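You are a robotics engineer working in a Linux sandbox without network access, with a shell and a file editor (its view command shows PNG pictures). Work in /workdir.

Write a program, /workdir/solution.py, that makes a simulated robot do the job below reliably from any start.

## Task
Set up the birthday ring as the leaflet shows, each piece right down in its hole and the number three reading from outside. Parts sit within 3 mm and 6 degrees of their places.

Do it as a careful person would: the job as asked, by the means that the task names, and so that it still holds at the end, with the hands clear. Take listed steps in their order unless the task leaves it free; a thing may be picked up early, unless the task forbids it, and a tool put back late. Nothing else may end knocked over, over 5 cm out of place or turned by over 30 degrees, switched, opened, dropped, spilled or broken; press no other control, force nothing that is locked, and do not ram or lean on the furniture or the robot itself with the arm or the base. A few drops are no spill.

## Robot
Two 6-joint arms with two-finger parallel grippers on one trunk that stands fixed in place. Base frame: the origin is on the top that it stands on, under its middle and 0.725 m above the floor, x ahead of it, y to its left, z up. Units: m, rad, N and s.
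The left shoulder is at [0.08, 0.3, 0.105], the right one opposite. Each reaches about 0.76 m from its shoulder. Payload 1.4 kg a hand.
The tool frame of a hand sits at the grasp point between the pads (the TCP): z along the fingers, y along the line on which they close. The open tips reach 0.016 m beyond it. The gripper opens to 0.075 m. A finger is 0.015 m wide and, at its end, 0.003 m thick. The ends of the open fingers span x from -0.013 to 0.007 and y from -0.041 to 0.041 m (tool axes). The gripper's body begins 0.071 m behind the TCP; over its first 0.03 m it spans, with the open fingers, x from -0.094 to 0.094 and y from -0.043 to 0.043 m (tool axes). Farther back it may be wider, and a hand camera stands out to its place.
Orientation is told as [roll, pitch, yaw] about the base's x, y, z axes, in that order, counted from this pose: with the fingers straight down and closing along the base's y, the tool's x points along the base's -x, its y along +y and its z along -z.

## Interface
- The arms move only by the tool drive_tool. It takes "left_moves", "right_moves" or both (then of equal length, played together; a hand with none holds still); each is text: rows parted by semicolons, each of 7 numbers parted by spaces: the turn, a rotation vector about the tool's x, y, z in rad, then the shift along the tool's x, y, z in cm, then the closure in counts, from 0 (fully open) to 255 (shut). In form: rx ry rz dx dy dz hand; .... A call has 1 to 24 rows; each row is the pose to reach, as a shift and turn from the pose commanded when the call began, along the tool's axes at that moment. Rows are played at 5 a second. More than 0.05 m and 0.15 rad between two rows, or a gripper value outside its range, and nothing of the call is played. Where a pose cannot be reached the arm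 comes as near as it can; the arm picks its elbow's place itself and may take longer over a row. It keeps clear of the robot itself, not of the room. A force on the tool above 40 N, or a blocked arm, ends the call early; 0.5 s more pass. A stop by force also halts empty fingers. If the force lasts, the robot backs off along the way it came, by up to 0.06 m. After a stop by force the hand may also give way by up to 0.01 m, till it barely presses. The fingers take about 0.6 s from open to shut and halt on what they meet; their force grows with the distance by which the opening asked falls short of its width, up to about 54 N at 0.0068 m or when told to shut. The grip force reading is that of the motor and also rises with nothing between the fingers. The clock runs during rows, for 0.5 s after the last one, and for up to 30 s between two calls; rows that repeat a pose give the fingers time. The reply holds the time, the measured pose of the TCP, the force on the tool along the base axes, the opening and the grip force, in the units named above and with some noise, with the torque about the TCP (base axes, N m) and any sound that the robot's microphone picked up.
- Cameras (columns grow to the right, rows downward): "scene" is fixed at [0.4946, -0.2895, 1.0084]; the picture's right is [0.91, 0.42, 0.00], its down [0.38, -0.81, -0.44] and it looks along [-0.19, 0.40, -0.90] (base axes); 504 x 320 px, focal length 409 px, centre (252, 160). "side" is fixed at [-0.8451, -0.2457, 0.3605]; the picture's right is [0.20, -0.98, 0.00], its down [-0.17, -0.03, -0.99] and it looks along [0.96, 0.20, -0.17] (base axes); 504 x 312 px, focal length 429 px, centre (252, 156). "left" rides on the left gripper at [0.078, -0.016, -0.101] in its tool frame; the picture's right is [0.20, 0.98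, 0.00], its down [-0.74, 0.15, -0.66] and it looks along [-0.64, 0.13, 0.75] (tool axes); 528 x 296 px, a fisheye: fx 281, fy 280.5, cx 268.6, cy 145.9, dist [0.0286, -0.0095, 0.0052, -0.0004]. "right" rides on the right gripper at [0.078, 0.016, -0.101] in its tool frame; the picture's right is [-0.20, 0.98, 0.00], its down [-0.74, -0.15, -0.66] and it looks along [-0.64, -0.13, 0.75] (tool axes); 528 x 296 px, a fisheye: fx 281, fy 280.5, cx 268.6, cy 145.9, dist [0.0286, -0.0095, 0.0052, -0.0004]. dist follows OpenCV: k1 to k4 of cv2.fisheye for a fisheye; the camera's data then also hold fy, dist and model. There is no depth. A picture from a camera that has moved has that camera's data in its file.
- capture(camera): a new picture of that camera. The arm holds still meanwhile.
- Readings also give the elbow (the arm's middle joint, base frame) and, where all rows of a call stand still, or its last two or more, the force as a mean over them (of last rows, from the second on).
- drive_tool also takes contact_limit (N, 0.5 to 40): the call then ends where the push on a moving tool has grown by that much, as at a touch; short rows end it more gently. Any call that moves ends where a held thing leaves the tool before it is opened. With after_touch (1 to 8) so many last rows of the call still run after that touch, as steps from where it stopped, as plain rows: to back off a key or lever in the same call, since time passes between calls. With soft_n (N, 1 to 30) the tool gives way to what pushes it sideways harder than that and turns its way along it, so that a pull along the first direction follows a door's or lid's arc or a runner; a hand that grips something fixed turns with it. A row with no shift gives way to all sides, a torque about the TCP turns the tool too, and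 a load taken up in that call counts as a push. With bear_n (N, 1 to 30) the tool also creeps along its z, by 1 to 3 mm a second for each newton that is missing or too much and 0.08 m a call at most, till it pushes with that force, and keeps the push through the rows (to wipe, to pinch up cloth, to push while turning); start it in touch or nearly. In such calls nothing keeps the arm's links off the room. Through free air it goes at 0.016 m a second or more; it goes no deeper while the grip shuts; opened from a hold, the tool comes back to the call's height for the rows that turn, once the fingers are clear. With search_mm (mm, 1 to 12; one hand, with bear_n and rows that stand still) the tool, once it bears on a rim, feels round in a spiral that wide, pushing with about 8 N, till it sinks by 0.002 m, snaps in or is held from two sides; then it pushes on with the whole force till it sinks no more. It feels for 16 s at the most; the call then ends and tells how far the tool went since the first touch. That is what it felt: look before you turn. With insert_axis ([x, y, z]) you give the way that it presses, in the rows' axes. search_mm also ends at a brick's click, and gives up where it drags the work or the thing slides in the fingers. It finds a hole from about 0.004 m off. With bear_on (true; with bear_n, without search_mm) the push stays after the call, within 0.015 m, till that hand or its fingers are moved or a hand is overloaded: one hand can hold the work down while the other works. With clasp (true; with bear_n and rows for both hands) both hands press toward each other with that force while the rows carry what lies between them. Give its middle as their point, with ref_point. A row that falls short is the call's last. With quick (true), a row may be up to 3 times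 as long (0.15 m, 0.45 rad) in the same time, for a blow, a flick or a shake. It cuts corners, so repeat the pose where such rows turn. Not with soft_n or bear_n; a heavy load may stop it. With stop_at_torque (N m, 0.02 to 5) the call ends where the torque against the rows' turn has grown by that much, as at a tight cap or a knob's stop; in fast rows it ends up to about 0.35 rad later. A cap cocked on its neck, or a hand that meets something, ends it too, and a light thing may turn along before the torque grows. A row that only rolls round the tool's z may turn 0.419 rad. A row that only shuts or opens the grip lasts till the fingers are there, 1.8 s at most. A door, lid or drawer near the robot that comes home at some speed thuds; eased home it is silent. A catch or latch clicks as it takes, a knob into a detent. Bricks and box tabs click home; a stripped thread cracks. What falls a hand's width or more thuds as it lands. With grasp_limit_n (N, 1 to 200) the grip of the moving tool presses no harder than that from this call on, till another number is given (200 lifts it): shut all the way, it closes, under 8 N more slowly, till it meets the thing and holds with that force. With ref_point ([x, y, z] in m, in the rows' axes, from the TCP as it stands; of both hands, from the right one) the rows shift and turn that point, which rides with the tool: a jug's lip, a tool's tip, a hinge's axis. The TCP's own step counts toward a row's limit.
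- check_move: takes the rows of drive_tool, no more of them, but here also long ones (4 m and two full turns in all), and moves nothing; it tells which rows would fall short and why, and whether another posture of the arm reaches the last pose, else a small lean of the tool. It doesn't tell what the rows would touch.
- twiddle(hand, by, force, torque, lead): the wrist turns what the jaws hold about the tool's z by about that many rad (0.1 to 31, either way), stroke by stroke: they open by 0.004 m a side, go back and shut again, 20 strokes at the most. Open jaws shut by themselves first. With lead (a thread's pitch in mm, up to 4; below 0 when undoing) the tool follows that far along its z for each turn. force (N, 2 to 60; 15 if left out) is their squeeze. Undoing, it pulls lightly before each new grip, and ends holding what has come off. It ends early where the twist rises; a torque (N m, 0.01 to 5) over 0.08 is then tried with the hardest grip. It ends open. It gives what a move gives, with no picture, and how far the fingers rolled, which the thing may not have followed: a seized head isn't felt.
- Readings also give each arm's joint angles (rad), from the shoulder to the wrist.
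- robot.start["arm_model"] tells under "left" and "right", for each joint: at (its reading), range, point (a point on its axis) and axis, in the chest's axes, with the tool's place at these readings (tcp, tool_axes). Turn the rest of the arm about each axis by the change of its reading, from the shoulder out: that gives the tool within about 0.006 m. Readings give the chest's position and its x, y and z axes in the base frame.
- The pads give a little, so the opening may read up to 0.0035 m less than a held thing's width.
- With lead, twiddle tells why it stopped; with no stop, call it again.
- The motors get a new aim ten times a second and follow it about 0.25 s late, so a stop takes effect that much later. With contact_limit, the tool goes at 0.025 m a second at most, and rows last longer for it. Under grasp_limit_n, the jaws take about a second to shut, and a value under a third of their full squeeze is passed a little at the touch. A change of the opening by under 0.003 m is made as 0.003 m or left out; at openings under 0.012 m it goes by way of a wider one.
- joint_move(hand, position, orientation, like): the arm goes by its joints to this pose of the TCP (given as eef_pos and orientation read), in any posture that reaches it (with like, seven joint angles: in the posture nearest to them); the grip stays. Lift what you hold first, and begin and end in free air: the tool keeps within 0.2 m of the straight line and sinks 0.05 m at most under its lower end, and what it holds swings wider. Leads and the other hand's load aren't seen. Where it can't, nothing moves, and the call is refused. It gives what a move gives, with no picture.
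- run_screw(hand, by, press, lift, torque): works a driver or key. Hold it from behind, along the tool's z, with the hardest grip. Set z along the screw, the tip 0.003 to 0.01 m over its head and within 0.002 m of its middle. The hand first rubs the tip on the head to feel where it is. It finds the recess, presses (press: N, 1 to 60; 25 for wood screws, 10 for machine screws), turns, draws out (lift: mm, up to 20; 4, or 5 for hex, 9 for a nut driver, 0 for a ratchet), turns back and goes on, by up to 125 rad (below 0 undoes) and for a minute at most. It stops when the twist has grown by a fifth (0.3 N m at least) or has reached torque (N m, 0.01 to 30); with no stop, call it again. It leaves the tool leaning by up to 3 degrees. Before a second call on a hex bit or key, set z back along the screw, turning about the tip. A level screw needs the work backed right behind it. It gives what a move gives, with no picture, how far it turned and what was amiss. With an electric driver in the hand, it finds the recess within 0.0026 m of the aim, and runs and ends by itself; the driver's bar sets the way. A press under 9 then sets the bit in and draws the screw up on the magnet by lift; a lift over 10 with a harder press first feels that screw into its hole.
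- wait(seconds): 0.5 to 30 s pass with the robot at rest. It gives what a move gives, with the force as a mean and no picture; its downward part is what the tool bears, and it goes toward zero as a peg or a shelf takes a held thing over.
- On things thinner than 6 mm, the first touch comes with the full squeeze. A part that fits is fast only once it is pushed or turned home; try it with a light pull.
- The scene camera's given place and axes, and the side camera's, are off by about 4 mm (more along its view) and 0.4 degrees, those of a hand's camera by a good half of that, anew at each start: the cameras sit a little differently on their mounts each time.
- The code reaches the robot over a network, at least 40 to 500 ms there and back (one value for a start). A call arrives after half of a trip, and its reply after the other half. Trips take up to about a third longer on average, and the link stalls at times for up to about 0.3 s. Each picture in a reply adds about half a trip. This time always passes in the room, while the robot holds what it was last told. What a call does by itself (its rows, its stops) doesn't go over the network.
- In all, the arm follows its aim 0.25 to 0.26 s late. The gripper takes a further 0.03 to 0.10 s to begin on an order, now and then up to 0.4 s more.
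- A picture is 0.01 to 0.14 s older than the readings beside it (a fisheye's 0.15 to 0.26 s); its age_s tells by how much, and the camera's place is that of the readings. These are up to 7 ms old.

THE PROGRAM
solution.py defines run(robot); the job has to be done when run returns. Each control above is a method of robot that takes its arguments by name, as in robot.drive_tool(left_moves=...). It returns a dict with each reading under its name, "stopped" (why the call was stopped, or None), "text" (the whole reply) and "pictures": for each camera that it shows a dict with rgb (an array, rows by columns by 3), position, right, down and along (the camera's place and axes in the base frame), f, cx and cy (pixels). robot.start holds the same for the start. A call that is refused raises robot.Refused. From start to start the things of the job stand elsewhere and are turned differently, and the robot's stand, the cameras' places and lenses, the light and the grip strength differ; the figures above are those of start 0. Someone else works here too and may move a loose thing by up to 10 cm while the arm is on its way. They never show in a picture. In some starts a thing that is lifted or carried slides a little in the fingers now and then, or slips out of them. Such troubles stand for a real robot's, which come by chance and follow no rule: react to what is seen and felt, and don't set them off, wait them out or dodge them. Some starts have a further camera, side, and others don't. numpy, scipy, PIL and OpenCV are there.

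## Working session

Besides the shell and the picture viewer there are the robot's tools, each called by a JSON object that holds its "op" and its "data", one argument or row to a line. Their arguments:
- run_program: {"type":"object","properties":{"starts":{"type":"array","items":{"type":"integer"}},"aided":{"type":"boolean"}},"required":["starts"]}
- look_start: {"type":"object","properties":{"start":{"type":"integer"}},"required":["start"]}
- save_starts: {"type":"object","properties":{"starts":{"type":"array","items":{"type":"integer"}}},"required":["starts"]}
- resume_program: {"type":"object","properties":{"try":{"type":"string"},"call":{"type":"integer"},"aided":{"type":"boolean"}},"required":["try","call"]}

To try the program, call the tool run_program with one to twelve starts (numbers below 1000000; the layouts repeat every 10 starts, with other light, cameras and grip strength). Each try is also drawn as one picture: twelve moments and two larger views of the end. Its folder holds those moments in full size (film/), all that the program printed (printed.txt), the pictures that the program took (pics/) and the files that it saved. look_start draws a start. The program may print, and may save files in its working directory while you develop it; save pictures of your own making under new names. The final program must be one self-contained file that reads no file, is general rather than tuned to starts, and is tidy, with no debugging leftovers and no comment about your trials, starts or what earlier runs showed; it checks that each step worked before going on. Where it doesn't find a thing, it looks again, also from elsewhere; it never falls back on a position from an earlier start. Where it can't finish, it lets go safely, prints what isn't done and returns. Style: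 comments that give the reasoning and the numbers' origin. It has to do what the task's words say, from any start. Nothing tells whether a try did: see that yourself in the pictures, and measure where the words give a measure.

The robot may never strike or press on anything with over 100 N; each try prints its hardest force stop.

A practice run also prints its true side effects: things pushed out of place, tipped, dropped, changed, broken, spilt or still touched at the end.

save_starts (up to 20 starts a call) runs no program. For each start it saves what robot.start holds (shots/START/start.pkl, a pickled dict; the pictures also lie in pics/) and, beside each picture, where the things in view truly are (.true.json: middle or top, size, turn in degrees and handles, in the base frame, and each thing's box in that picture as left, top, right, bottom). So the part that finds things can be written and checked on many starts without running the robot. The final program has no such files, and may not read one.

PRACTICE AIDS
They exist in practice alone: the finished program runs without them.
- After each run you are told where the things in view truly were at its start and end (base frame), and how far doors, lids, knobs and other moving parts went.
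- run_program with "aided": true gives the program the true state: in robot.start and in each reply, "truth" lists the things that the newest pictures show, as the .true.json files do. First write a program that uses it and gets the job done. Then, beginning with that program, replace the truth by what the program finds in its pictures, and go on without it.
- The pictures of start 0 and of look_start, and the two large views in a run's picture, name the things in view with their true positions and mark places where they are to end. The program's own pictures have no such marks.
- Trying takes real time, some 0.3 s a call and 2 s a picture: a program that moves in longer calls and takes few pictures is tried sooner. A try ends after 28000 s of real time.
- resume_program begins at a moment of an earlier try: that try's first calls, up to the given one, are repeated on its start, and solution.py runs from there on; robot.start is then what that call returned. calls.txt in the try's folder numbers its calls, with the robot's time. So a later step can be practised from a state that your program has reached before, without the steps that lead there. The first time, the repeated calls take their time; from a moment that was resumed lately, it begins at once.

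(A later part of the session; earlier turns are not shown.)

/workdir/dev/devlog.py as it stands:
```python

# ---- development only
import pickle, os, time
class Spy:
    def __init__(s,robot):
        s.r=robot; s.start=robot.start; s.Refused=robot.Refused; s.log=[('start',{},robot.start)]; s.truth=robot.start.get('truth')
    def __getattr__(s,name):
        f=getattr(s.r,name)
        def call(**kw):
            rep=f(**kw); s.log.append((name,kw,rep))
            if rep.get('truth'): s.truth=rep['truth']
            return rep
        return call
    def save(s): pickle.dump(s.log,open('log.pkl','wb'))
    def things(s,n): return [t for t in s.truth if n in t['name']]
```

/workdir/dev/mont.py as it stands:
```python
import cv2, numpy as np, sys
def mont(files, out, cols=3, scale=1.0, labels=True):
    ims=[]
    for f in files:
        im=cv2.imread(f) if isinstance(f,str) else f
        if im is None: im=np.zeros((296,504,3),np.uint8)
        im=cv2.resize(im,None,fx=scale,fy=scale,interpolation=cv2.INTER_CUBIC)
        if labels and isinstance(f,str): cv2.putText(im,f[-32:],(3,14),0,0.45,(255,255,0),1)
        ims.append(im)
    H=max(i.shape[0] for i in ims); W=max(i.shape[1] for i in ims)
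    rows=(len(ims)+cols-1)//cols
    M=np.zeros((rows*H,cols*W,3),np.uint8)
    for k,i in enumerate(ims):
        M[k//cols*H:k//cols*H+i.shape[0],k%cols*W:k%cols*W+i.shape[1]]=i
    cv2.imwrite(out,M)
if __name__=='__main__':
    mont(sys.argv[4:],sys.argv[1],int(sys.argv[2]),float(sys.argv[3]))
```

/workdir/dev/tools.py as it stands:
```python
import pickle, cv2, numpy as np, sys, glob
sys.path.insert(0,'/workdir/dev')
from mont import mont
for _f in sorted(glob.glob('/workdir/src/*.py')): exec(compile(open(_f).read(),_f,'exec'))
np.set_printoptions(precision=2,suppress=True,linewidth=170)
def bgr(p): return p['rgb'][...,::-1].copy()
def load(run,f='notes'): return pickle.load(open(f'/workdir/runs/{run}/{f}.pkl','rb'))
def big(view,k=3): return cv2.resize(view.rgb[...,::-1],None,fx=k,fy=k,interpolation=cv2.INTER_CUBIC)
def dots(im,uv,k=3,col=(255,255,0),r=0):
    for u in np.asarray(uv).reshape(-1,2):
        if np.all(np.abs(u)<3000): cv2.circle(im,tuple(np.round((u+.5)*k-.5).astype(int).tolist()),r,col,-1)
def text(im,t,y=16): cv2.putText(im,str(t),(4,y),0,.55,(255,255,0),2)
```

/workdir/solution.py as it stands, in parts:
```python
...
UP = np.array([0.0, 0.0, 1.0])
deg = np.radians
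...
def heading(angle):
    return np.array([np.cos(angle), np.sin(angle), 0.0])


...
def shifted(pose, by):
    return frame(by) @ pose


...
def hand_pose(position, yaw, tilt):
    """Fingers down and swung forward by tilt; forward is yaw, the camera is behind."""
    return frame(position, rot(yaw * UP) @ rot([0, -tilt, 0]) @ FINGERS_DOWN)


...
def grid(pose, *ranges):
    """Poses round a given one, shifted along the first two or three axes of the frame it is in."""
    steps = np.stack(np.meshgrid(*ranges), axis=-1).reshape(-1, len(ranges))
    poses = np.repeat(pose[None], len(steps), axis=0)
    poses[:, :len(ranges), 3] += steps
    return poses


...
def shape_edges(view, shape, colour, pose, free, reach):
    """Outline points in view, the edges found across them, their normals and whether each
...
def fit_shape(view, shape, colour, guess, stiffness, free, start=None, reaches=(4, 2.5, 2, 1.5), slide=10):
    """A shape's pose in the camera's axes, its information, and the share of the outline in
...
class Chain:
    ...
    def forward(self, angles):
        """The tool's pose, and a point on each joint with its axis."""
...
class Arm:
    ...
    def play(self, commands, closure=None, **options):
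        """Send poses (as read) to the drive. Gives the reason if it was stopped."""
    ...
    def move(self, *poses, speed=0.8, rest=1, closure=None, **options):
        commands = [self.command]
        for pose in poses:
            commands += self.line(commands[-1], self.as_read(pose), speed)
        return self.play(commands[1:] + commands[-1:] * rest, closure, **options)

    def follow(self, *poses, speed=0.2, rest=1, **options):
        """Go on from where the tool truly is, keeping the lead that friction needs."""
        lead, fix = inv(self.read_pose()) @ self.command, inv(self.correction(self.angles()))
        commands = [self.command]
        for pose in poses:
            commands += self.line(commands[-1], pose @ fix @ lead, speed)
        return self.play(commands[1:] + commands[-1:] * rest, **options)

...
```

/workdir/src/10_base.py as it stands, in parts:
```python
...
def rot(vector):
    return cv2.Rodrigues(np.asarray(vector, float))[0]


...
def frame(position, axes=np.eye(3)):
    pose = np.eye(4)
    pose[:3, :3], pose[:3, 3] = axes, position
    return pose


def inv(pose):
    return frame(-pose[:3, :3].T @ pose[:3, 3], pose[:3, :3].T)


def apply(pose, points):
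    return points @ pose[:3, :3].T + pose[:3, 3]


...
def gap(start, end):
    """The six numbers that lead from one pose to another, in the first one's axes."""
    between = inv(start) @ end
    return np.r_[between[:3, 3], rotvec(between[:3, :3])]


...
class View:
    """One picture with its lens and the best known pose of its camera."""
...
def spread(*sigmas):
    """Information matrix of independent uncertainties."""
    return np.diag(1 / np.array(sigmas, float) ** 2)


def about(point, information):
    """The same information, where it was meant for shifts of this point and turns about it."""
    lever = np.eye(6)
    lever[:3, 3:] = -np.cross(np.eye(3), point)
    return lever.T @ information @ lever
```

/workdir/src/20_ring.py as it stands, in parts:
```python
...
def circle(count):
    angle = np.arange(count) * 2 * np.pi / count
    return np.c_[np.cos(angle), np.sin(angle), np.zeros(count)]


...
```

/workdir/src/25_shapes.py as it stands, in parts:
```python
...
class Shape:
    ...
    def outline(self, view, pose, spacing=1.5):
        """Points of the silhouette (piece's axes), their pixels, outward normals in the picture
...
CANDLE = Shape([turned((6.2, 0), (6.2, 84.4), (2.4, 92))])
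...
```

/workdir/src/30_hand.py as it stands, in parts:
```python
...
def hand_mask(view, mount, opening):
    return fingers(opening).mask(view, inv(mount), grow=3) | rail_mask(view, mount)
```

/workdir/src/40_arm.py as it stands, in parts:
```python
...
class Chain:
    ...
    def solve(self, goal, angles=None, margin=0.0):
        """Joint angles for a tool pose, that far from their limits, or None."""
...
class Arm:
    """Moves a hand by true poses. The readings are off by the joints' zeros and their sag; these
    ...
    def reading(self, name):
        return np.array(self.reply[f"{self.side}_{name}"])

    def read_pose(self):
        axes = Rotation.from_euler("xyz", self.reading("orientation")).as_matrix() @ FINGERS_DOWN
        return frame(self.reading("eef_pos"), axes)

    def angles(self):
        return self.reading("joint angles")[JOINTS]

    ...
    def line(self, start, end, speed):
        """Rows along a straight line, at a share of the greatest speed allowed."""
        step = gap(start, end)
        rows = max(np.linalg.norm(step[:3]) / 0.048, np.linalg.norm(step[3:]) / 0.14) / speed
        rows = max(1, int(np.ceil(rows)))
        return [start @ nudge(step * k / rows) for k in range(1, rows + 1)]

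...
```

```bash
cd /workdir && cat > dev/fr.py <<'E'
exec(open('dev/tools.py').read())
def joint_log(run,side='left'):
    L=load(run,'log')
    class R: start=L[0][2]
    A=Arm(R,side); cmd=A.read_pose(); out=[]
    def q_of(P,seed):
        # differential: the model is only approximate
        return A.chain.solve(P,seed)
    q=q_of(cmd,A.angles()); qc=q
    for name,kw,rep in L[1:]:
        if name!='drive_tool' or side+'_moves' not in kw: continue
        rows=np.array([[float(x) for x in r.split()] for r in kw[side+'_moves'].split(';')])
        A.reply=rep; qs=[q_of(cmd@frame(r[3:6]/100,rot(r[:3])),qc) for r in rows]; cmd=cmd@frame(rows[-1,3:6]/100,rot(rows[-1,:3]))
        q1=q_of(A.read_pose(),A.angles())
        if rep['stopped']: print('stopped',rep['stopped']); break
        if qs[-1] is None or q1 is None or any(x is None for x in qs): continue
        out.append(dict(q0=q,q=q1,qc0=qc,qcs=np.array(qs),z=A.read_pose()[2,3],F=A.reading('ft_force'),t=rep['time'],ang=A.angles())); q=q1; qc=qs[-1]
    return out
E
cat > /tmp/j.py <<'E'
exec(open('dev/fr.py').read())
import matplotlib; matplotlib.use('Agg'); import matplotlib.pyplot as plt
fig,ax=plt.subplots(4,6,figsize=(20,12))
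for i,s in enumerate((1,2,3,5)):
    D=joint_log(f'008_start{s}')
    D=[d for d in D if d['z']>0 and np.linalg.norm(d['F'])<8]
    for j in range(6):
        x=np.array([d['q'][j]-d['q0'][j] for d in D])*1e3; y=np.array([d['qcs'][-1][j]-d['q'][j] for d in D])*1e3
        ax[i,j].scatter(np.arcsinh(x/2),y,s=8,c=[d['t'] for d in D]); ax[i,j].grid(); ax[i,j].set_title(f's{s} j{j+1}')
plt.tight_layout(); plt.savefig('v/a.png',dpi=90)
E
python3 /tmp/j.py
```

```text
Traceback (most recent call last):
  File "/tmp/j.py", line 2, in <module>
    import matplotlib; matplotlib.use('Agg'); import matplotlib.pyplot as plt
    ^^^^^^^^^^^^^^^^^
ModuleNotFoundError: No module named 'matplotlib'
```

```bash
cd /workdir && cat >> dev/tools.py <<'E'
def plot(series,title='',W=330,H=260,xl=None,yl=None,lines=False):
    im=np.full((H,W,3),255,np.uint8); X=np.concatenate([s[0] for s in series]); Y=np.concatenate([s[1] for s in series])
    xl=xl or (X.min(),X.max()+1e-9); yl=yl or (Y.min(),Y.max()+1e-9)
    P=lambda x,y:(int(30+(x-xl[0])/(xl[1]-xl[0])*(W-36)),int(H-18-(y-yl[0])/(yl[1]-yl[0])*(H-38)))
    def ticks(a,b):
        st=10**np.floor(np.log10((b-a)/2)); st*= 5 if (b-a)/st>12 else 2 if (b-a)/st>6 else 1; return np.arange(np.ceil(a/st),b/st)*st
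    for t in ticks(*xl): cv2.line(im,P(t,yl[0]),P(t,yl[1]),(120,)*3 if t==0 else (220,)*3); cv2.putText(im,f'{t:g}',(P(t,0)[0]-6,H-4),0,.35,0)
    for t in ticks(*yl): cv2.line(im,P(xl[0],t),P(xl[1],t),(120,)*3 if t==0 else (220,)*3); cv2.putText(im,f'{t:g}',(0,P(0,t)[1]+3),0,.35,0)
    for s,c in zip(series,[(200,0,0),(0,0,220),(0,150,0),(200,0,200),(0,160,200),(0,0,0)]):
        for k,(x,y) in enumerate(zip(*s)):
            cv2.circle(im,P(x,y),2,c,-1)
            if lines and k: cv2.line(im,P(x,y),P(s[0][k-1],s[1][k-1]),c)
    cv2.putText(im,title,(34,13),0,.45,0); return im
E
cat > /tmp/j.py <<'E'
exec(open('dev/fr.py').read())
ims=[]
for i,s in enumerate((1,2,3,5)):
    D=joint_log(f'008_start{s}')
    D=[d for d in D if d['z']>0 and np.linalg.norm(d['F'])<8]
    for j in range(6):
        x=np.array([d['q'][j]-d['q0'][j] for d in D])*1e3; y=np.array([d['qcs'][-1][j]-d['q'][j] for d in D])*1e3
        ims.append(plot([(np.arcsinh(x/2),y)],f's{s} j{j+1} lead mrad vs asinh(move/2)',yl=tuple(np.percentile(y,[1,99])+[-2,2])))
mont(ims,'v/a.png',6,1)
E
python3 /tmp/j.py
```

```text
stopped stopped in row 9 (left hand): the force on the tool passed its limit at 41 N (the readings are from after the stop); the commanded pose is now the measured one
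```

View /workdir/v/a.png

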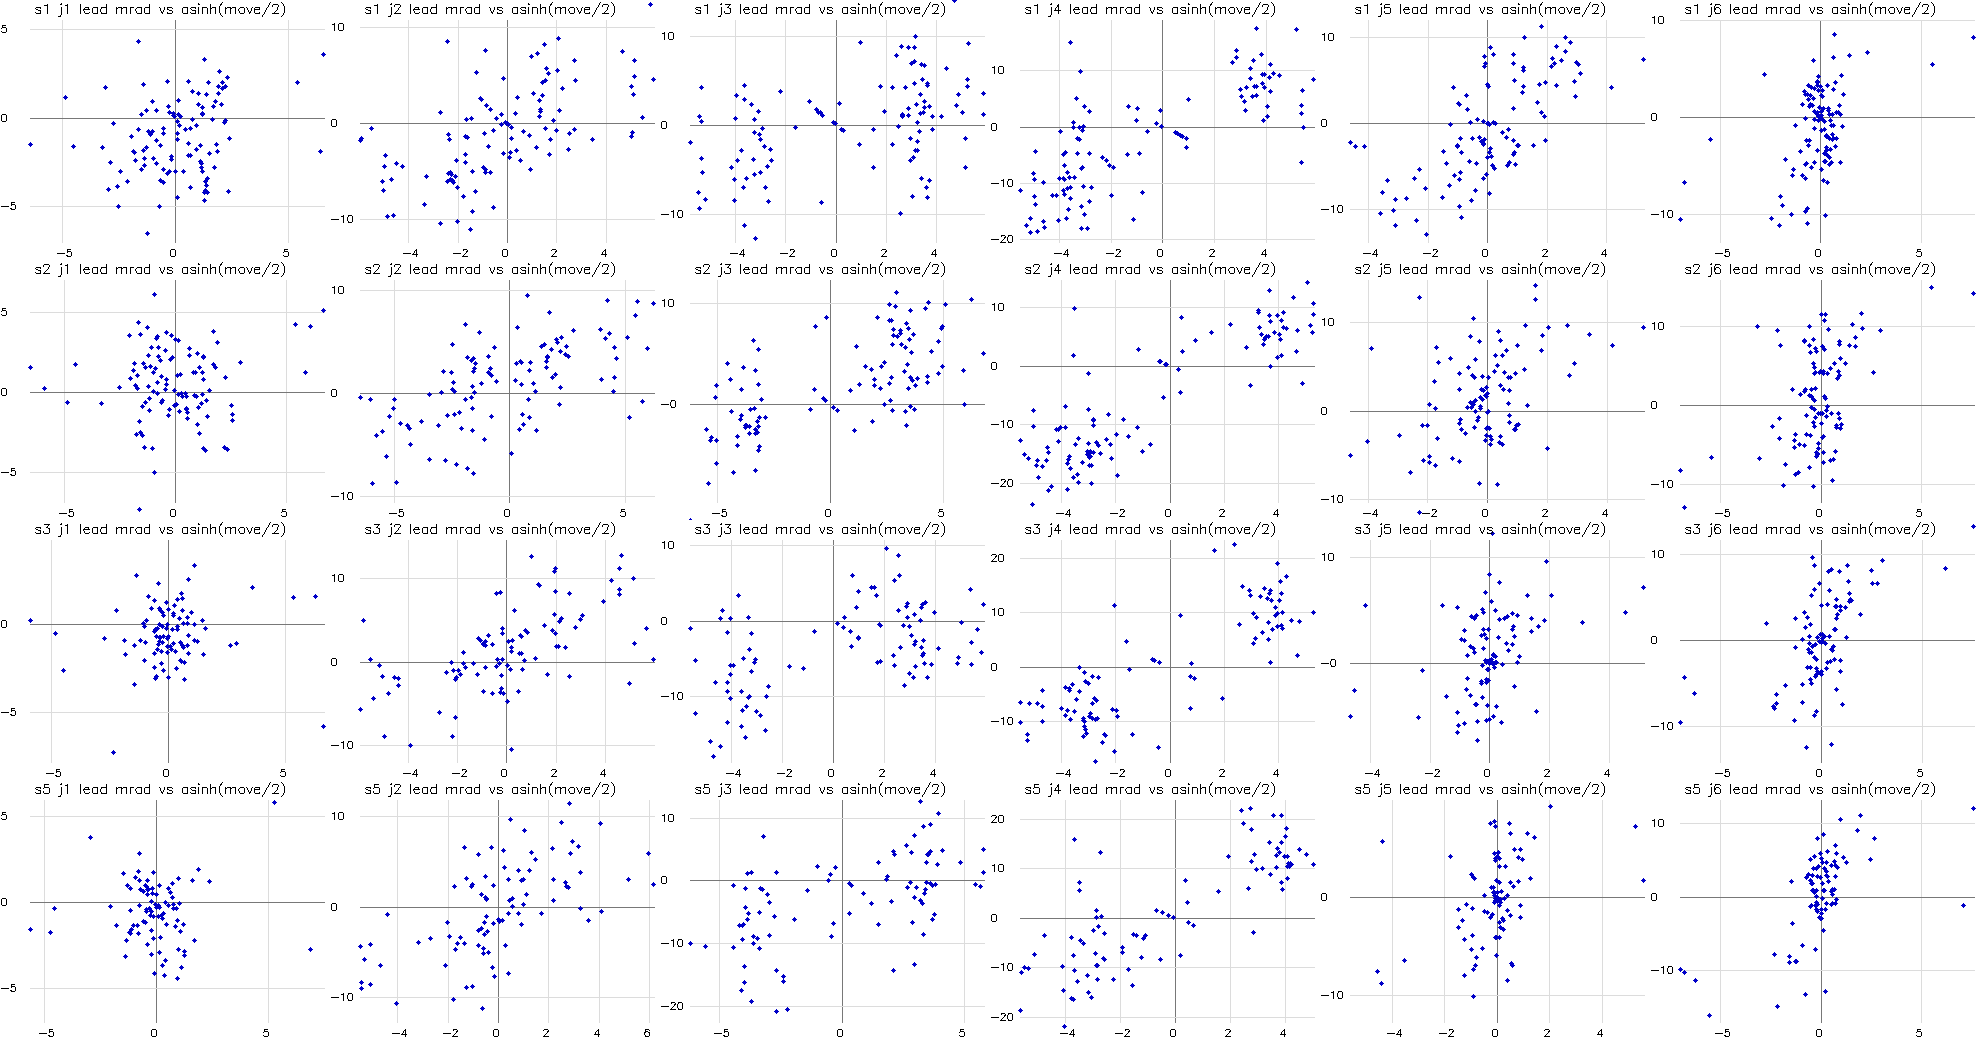

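```bash
cd /workdir && cat > dev/e7.py <<'E'

def run(robot):
    S=Spy(robot); A=Arm(S,'left'); rec=[]
    def note(tag): rec.append((tag,A.reply['time'],A.command.copy(),A.read_pose(),A.angles(),A.reading('ft_force')))
    def hold(n,how):
        for _ in range(n):
            if how=='rows': A.play([A.command])
            else: A.reply=S.wait(seconds=.5)
            note(how)
    P=hand_pose([.33,.12,.09],-.6,deg(15))
    A.move(shifted(P,[0,0,.06]),P,rest=0); note('big'); hold(10,'rows')
    A.move(shifted(P,[0,0,-.02]),speed=.2,rest=0); note('big'); hold(10,'wait')
    f=heading(-.6); l=heading(-.6+np.pi/2)
    for how in ('rows','wait'):
        for d in (f,f,-f,-f,l,l,-l,-l,-UP,-UP,UP,UP):
            A.play([shifted(A.command,.0015*d)]); note('step'); hold(4,how)
    for d in (f,-f,l,-l,-UP,UP):
        for k in range(12):
            A.play([shifted(A.command,.0005*d)]); note('ramp')
    pickle.dump(rec,open('rec.pkl','wb')); S.save()
E
cat src/*.py dev/devlog.py dev/e7.py > solution.py
```

```text
(no output)
```

{"op": "run_program", "data": {
  "starts": [1,2],
  "aided": true
}}

```text
start 1: the program ran to its end; ended at 183 s after 214 calls; force stops 0; side effects: none; picture: runs/009_start1/film.png
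truly, at the start (base frame, m): birthday ring middle [0.308, 0.127, 0.01], turned -140.0 degrees; candle holder middle [0.515, 0.388, 0.02], turned -45.0 degrees; red birthday candle middle [0.496, 0.255, 0.051], turned -45.0 degrees; candle holder middle [0.477, 0.35, 0.02], turned -45.0 degrees; yellow birthday candle middle [0.572, 0.332, 0.051], turned -45.0 degrees; candle holder middle [0.439, 0.312, 0.02], turned -45.0 degrees; blue birthday candle middle [0.534, 0.293, 0.051], turned -45.0 degrees; wooden number three middle [0.137, -0.047, 0.043], turned -135.0 degrees; wooden fir tree middle [0.176, -0.008, 0.04], turned -135.0 degrees; wooden toadstool middle [0.1, -0.084, 0.037], turned -135.0 degrees; candle tray middle [0.506, 0.322, 0.009], turned -135.0 degrees; birthday ring leaflet middle [0.487, -0.151, 0.133], turned -133.0 degrees; figure tray middle [0.138, -0.046, 0.009], turned -135.0 degrees
truly, at the end (base frame, m): birthday ring middle [0.308, 0.127, 0.01], turned -140.0 degrees; candle holder middle [0.515, 0.388, 0.02], turned -45.0 degrees; red birthday candle middle [0.496, 0.255, 0.051], turned -45.0 degrees; candle holder middle [0.477, 0.35, 0.02], turned -45.0 degrees; yellow birthday candle middle [0.572, 0.332, 0.051], turned -45.0 degrees; candle holder middle [0.439, 0.312, 0.02], turned -45.0 degrees; blue birthday candle middle [0.534, 0.293, 0.051], turned -45.0 degrees; wooden number three middle [0.137, -0.047, 0.043], turned -135.0 degrees; wooden fir tree middle [0.176, -0.008, 0.04], turned -135.0 degrees; wooden toadstool middle [0.1, -0.084, 0.037], turned -135.0 degrees; figure tray middle [0.138, -0.046, 0.009], turned -135.0 degrees; candle tray middle [0.506, 0.322, 0.009], turned -135.0 degrees; birthday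 ring leaflet middle [0.487, -0.151, 0.133], turned -133.0 degrees

start 2: the program ran to its end; ended at 193 s after 214 calls; force stops 0; side effects: none; picture: runs/009_start2/film.png
truly, at the start (base frame, m): birthday ring middle [0.257, 0.083, 0.01], turned -135.0 degrees; candle holder middle [0.461, 0.359, 0.02], turned -31.0 degrees; red birthday candle middle [0.474, 0.225, 0.051], turned -31.0 degrees; candle holder middle [0.433, 0.313, 0.02], turned -31.0 degrees; yellow birthday candle middle [0.529, 0.318, 0.051], turned -31.0 degrees; candle holder middle [0.405, 0.266, 0.02], turned -31.0 degrees; blue birthday candle middle [0.502, 0.272, 0.051], turned -31.0 degrees; wooden number three middle [0.108, -0.087, 0.043], turned -134.0 degrees; wooden fir tree middle [0.147, -0.047, 0.04], turned -134.0 degrees; wooden toadstool middle [0.071, -0.125, 0.037], turned -134.0 degrees; candle tray middle [0.467, 0.292, 0.009], turned -121.0 degrees; figure tray middle [0.109, -0.086, 0.009], turned -134.0 degrees; birthday ring leaflet middle [0.57, -0.084, 0.133], turned -130.0 degrees
truly, at the end (base frame, m): birthday ring middle [0.257, 0.083, 0.01], turned -135.0 degrees; candle holder middle [0.461, 0.359, 0.02], turned -31.0 degrees; red birthday candle middle [0.474, 0.225, 0.051], turned -31.0 degrees; candle holder middle [0.433, 0.313, 0.02], turned -31.0 degrees; yellow birthday candle middle [0.529, 0.318, 0.051], turned -31.0 degrees; candle holder middle [0.405, 0.266, 0.02], turned -31.0 degrees; blue birthday candle middle [0.502, 0.272, 0.051], turned -31.0 degrees; wooden number three middle [0.108, -0.087, 0.043], turned -134.0 degrees; wooden fir tree middle [0.147, -0.047, 0.04], turned -134.0 degrees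; wooden toadstool middle [0.071, -0.125, 0.037], turned -134.0 degrees; candle tray middle [0.467, 0.292, 0.009], turned -121.0 degrees; figure tray middle [0.109, -0.086, 0.009], turned -134.0 degrees; birthday ring leaflet middle [0.57, -0.084, 0.133], turned -130.0 degrees
```

```bash
cd /workdir && cat > /tmp/j.py <<'E'
exec(open('dev/tools.py').read())
ims=[]
for s in (1,2):
    R=load(f'009_start{s}','rec'); L=load(f'009_start{s}','log')
    class Rb: start=L[0][2]
    A=Arm(Rb,'left')
    t=np.array([r[1] for r in R]); M=rot(-.6*UP); P0=R[12][2][:3,3]
    c=np.array([(r[2][:3,3]-P0)@M for r in R])*1e3; p=np.array([(r[3][:3,3]-P0)@M for r in R])*1e3
    c[:11,2]-=20;p[:11,2]-=20
    for k in range(3): ims.append(plot([(t,c[:,k]),(t,p[:,k])],f's{s} '+'flu'[k]+' blue cmd red read',W=1900,H=230,lines=True))
    if s==1:
        qc=np.array([A.chain.solve(r[2],r[4]) for r in R]); q=np.array([A.chain.solve(r[3],r[4]) for r in R]); q0=qc[12].copy(); qc[:11]+=q0-qc[0]; 
        for k in (1,3): ims.append(plot([(t[11:],(qc[11:,k]-q0[k])*1e3),(t[11:],(q[11:,k]-q0[k])*1e3)],f's{s} joint {k+1}',W=1900,H=230,lines=True))
mont(ims,'v/a.png',1,1)
E
python3 /tmp/j.py
```

```text
(no output)
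```

View /workdir/v/a.png

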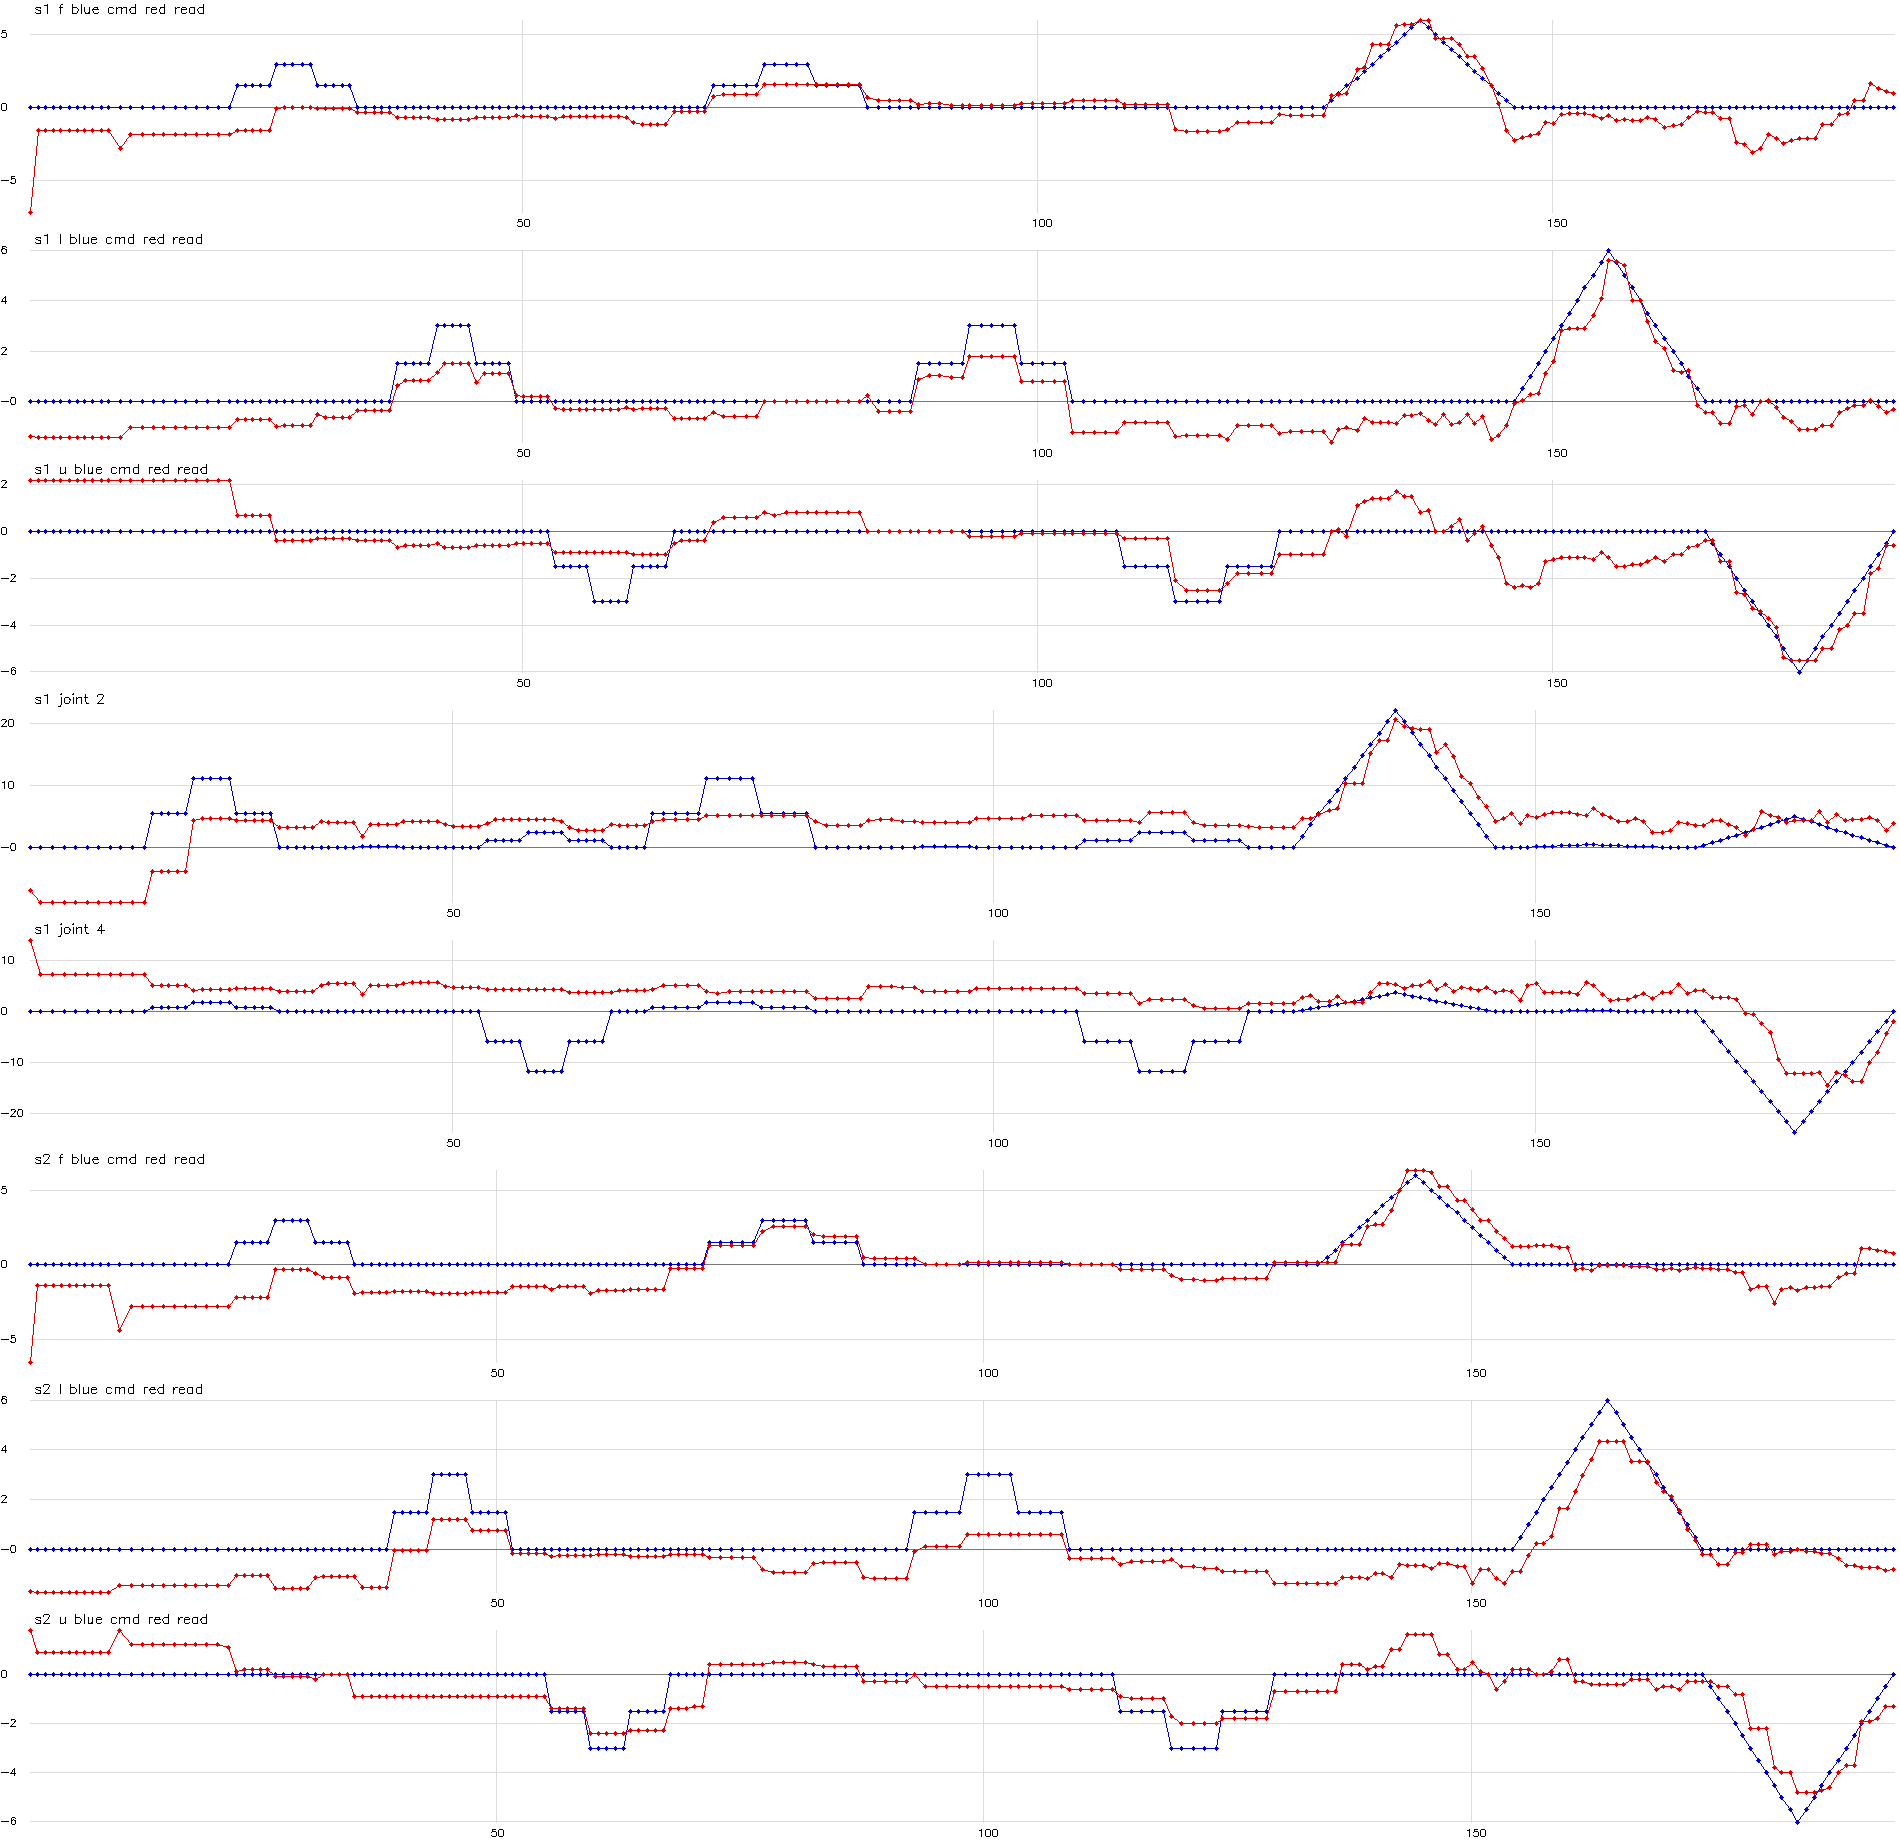

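```bash
cd /workdir && cat > /tmp/k.py <<'E'
exec(open('dev/tools.py').read()); exec(open('dev/dims.py').read())
N=load('008_start2'); obs=[]
i0=[i for i,n in enumerate(N) if n[0]=='red b lifted'][0]
mount=N[i0][3]; tip=.028; hand=hand_pose([0,0,0],0,deg(15)); hand[:3,3]=tip*UP-apply(hand,np.array([0,0,.016]))+[.005*np.tan(deg(15))+.002,0,0]
held=inv(hand); stiff=about(tip*UP,spread(.0015,.0007,.0015,deg(2),deg(3),deg(2)))
ims=[]
for i in range(i0,i0+12):
    v=View(N[i][1]); v.free=~hand_mask(v,mount,N[i][4])
    L,_,s=fit_shape(v,CANDLE,'red',inv(mount)@held,stiff,v.free)
    if i==i0: held=mount@L
    print(i,N[i][0],gap(held,mount@L)*1e3,s,[t['tilt'] for t in N[i][5] if 'red' in t['name']])
    p,e,n,f=shape_edges(v,CANDLE,'red',L,v.free,1.5); im=big(v,5); dots(im,CANDLE.outline(v,L)[1],5,(255,255,0),1); dots(im,e[f],5,(255,0,255),1)
    im=im[0:270*5,235*5:305*5].copy(); text(im,N[i][0]); ims.append(im)
mont(ims[:6],'v/a.png',6,.9)
E
python3 /tmp/k.py
```

```text
11 red b lifted [0. 0. 0. 0. 0. 0.] 1.0 [1]
12 red b over [ 0.15  0.05 -0.04  0.5  -1.11  0.19] 0.9894736842105263 [7]
13 red b hover [ -4.02  -0.45  -1.73 -11.24 119.66   5.46] 0.8490566037735849 [7]
14 red b slid [-2.83 -0.41 -1.23 -9.27 84.43  5.25] 0.9108910891089109 [16]
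15 red b over [ 0.02  0.01  0.01 -0.12  0.33 -0.65] 1.0 [12]
16 red b hover [ 0.12  0.03  0.11  0.16 -0.31 -0.5 ] 0.9893617021276596 [7]
17 red b slid [  1.54   0.15   1.19   4.89 -57.92   1.31] 0.8461538461538461 [8]
18 red b home [  2.35   0.75   0.54  10.82 -42.37   0.19] 0.7865168539325843 [4]
19 red b over [ 0.22  0.04  0.07  0.59 -1.97 -0.23] 0.968421052631579 [4]
20 red b hover [ 0.03  0.    0.22  0.51 -4.25  0.34] 0.9468085106382979 [7]
21 red b slid [  2.44   0.26   1.91   7.79 -82.17   0.63] 0.875 [8]
22 red b home [  2.25   0.79   0.69  11.82 -46.27   0.1 ] 0.7303370786516854 [5]
```

View /workdir/v/a.png

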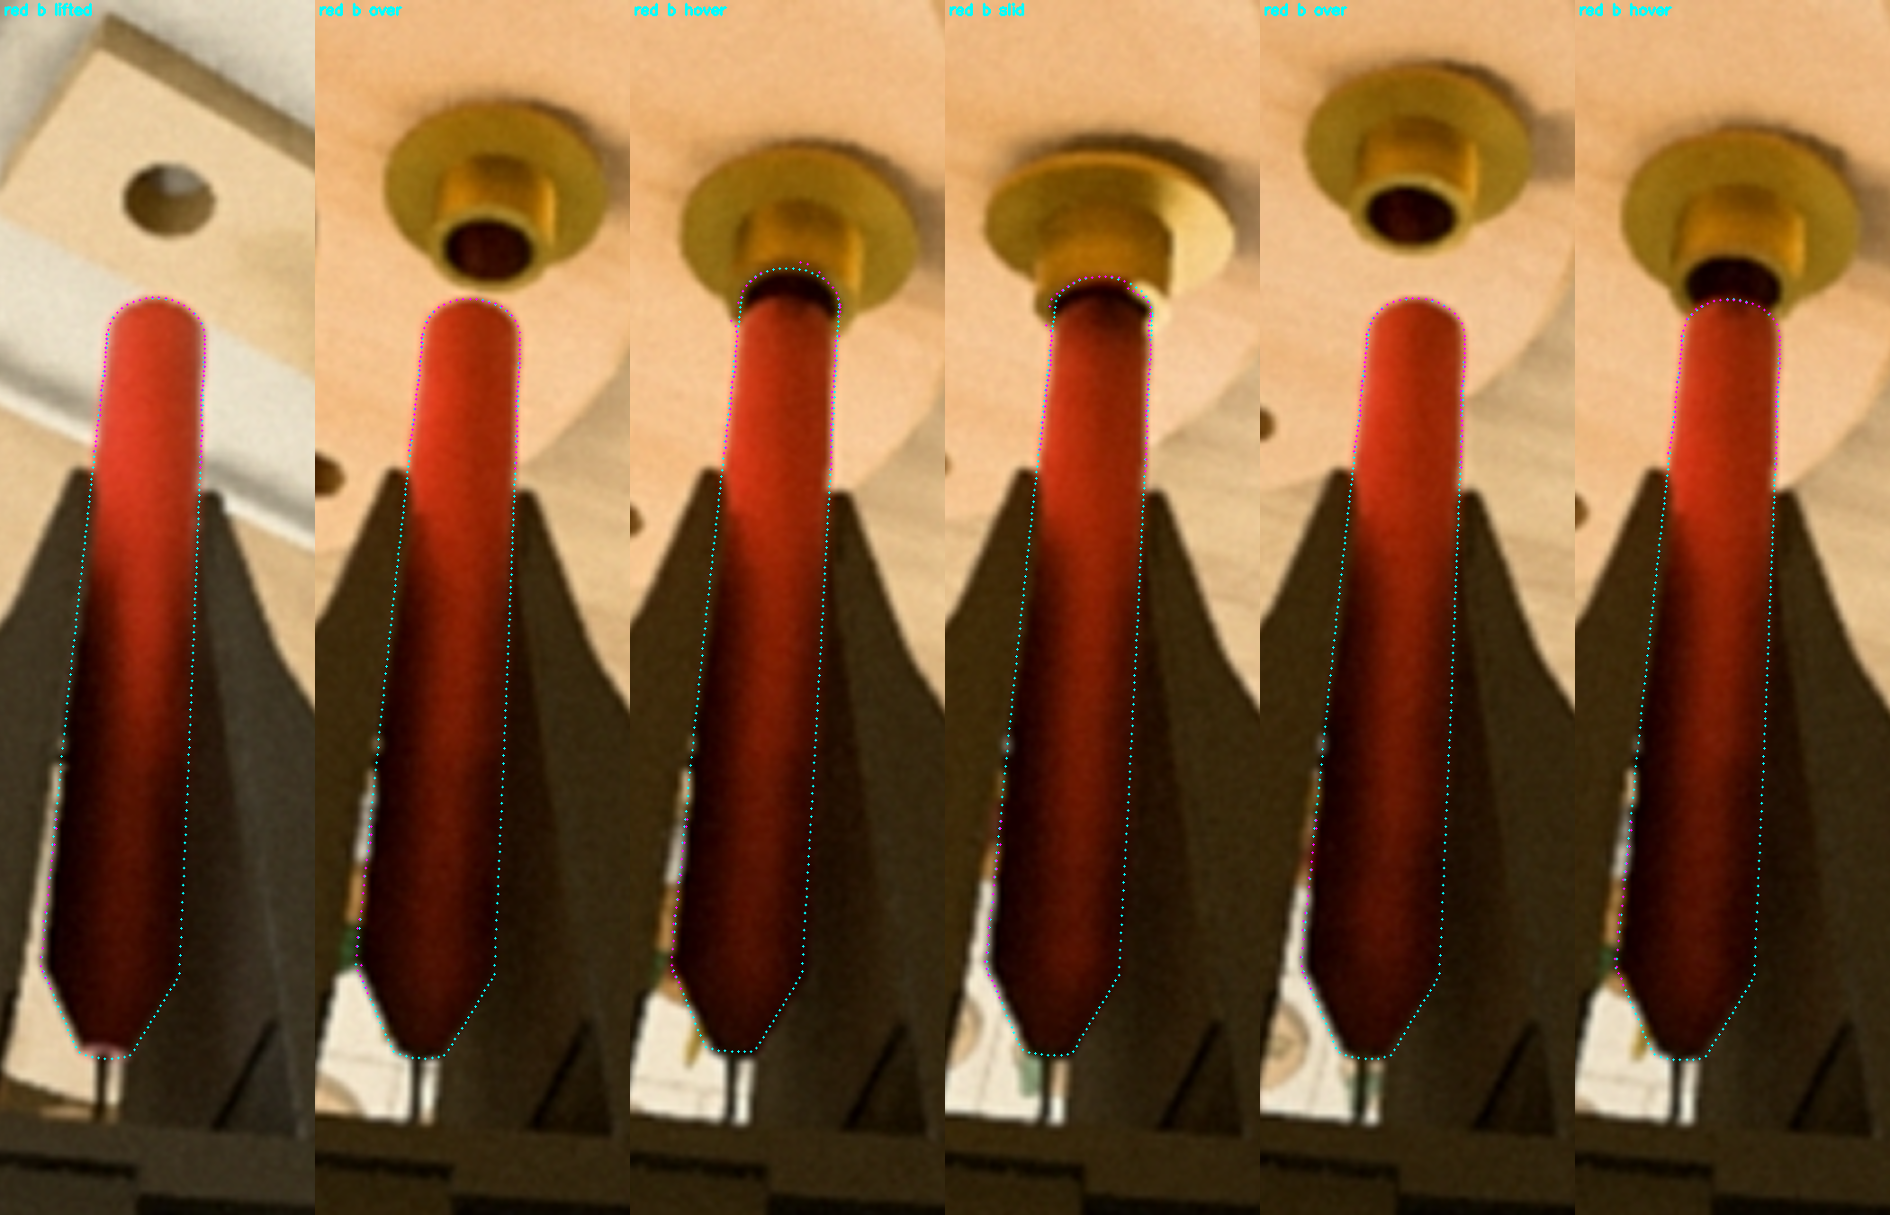

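```bash
cd /workdir && cat > dev/e7.py <<'E'

def run(robot):
    np.set_printoptions(precision=1,suppress=True,linewidth=190)
    S=Spy(robot); A=Arm(S,'left'); rng=np.random.default_rng(0); foot=np.array([0,0,.04]); res={}
    def pos(): return apply(A.read_pose(),foot)
    def turned_by(dq):
        q=A.angles(); return A.chain.forward(q+dq)[0]@inv(A.chain.forward(q)[0])
    def J():
        pose,pts,ax=A.chain.forward(A.angles()); return np.cross(ax,apply(pose,foot)-pts).T
    for trial in range(24):
        mode=trial%3; r=rng.uniform(.25,.42); b=rng.uniform(-.8,-.3)
        P=hand_pose(A.base+r*heading(b)+.09*UP,b,deg(rng.uniform(15,25))); M=rot(b*UP); goal=apply(P,foot)
        A.move(shifted(P,.05*UP)); A.move(shifted(P,.012*UP),speed=.2); A.follow(shifted(P,.001*UP),speed=.1); hist=[]
        for k in range(25):
            e=goal-pos(); el=e@M*1e3; hist.append(el[:2].round(1).tolist())
            if abs(el[0])<.35 and abs(el[1])<.25: break
            step=M@(np.clip(el*[.6,.6,.2],-.8,.8)*1e-3)
            if mode==0: A.play([shifted(A.command,step)])
            else:
                js=[0,2] if mode==1 else [0,3]; dq=np.zeros(6); dq[js]=np.linalg.solve(J()[:2][:,js],step[:2]); A.play([turned_by(dq)@A.command])
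        p0=pos(); how=(trial//3)%2; c0=A.command; d=J()[:,1]; d=d/-d[2]
        if how: A.play([turned_by(np.eye(6)[1]*.006*k/3/-J()[2,1])@c0 for k in (1,2,3)])
        else: A.play([shifted(c0,-.006*k/3*UP) for k in (1,2,3)]); d=-UP
        mv=pos()-p0; dev=(mv-d*-mv[2])@M*1e3
        print('mode',mode,'calls',len(hist)-1,'z',el[2].round(1),'j2only',how,'moved',mv@M*1e3,'dev',dev[:2],'path',d@M*10,hist[:12])
E
cat src/*.py dev/devlog.py dev/e7.py > solution.py
```

```text
(no output)
```

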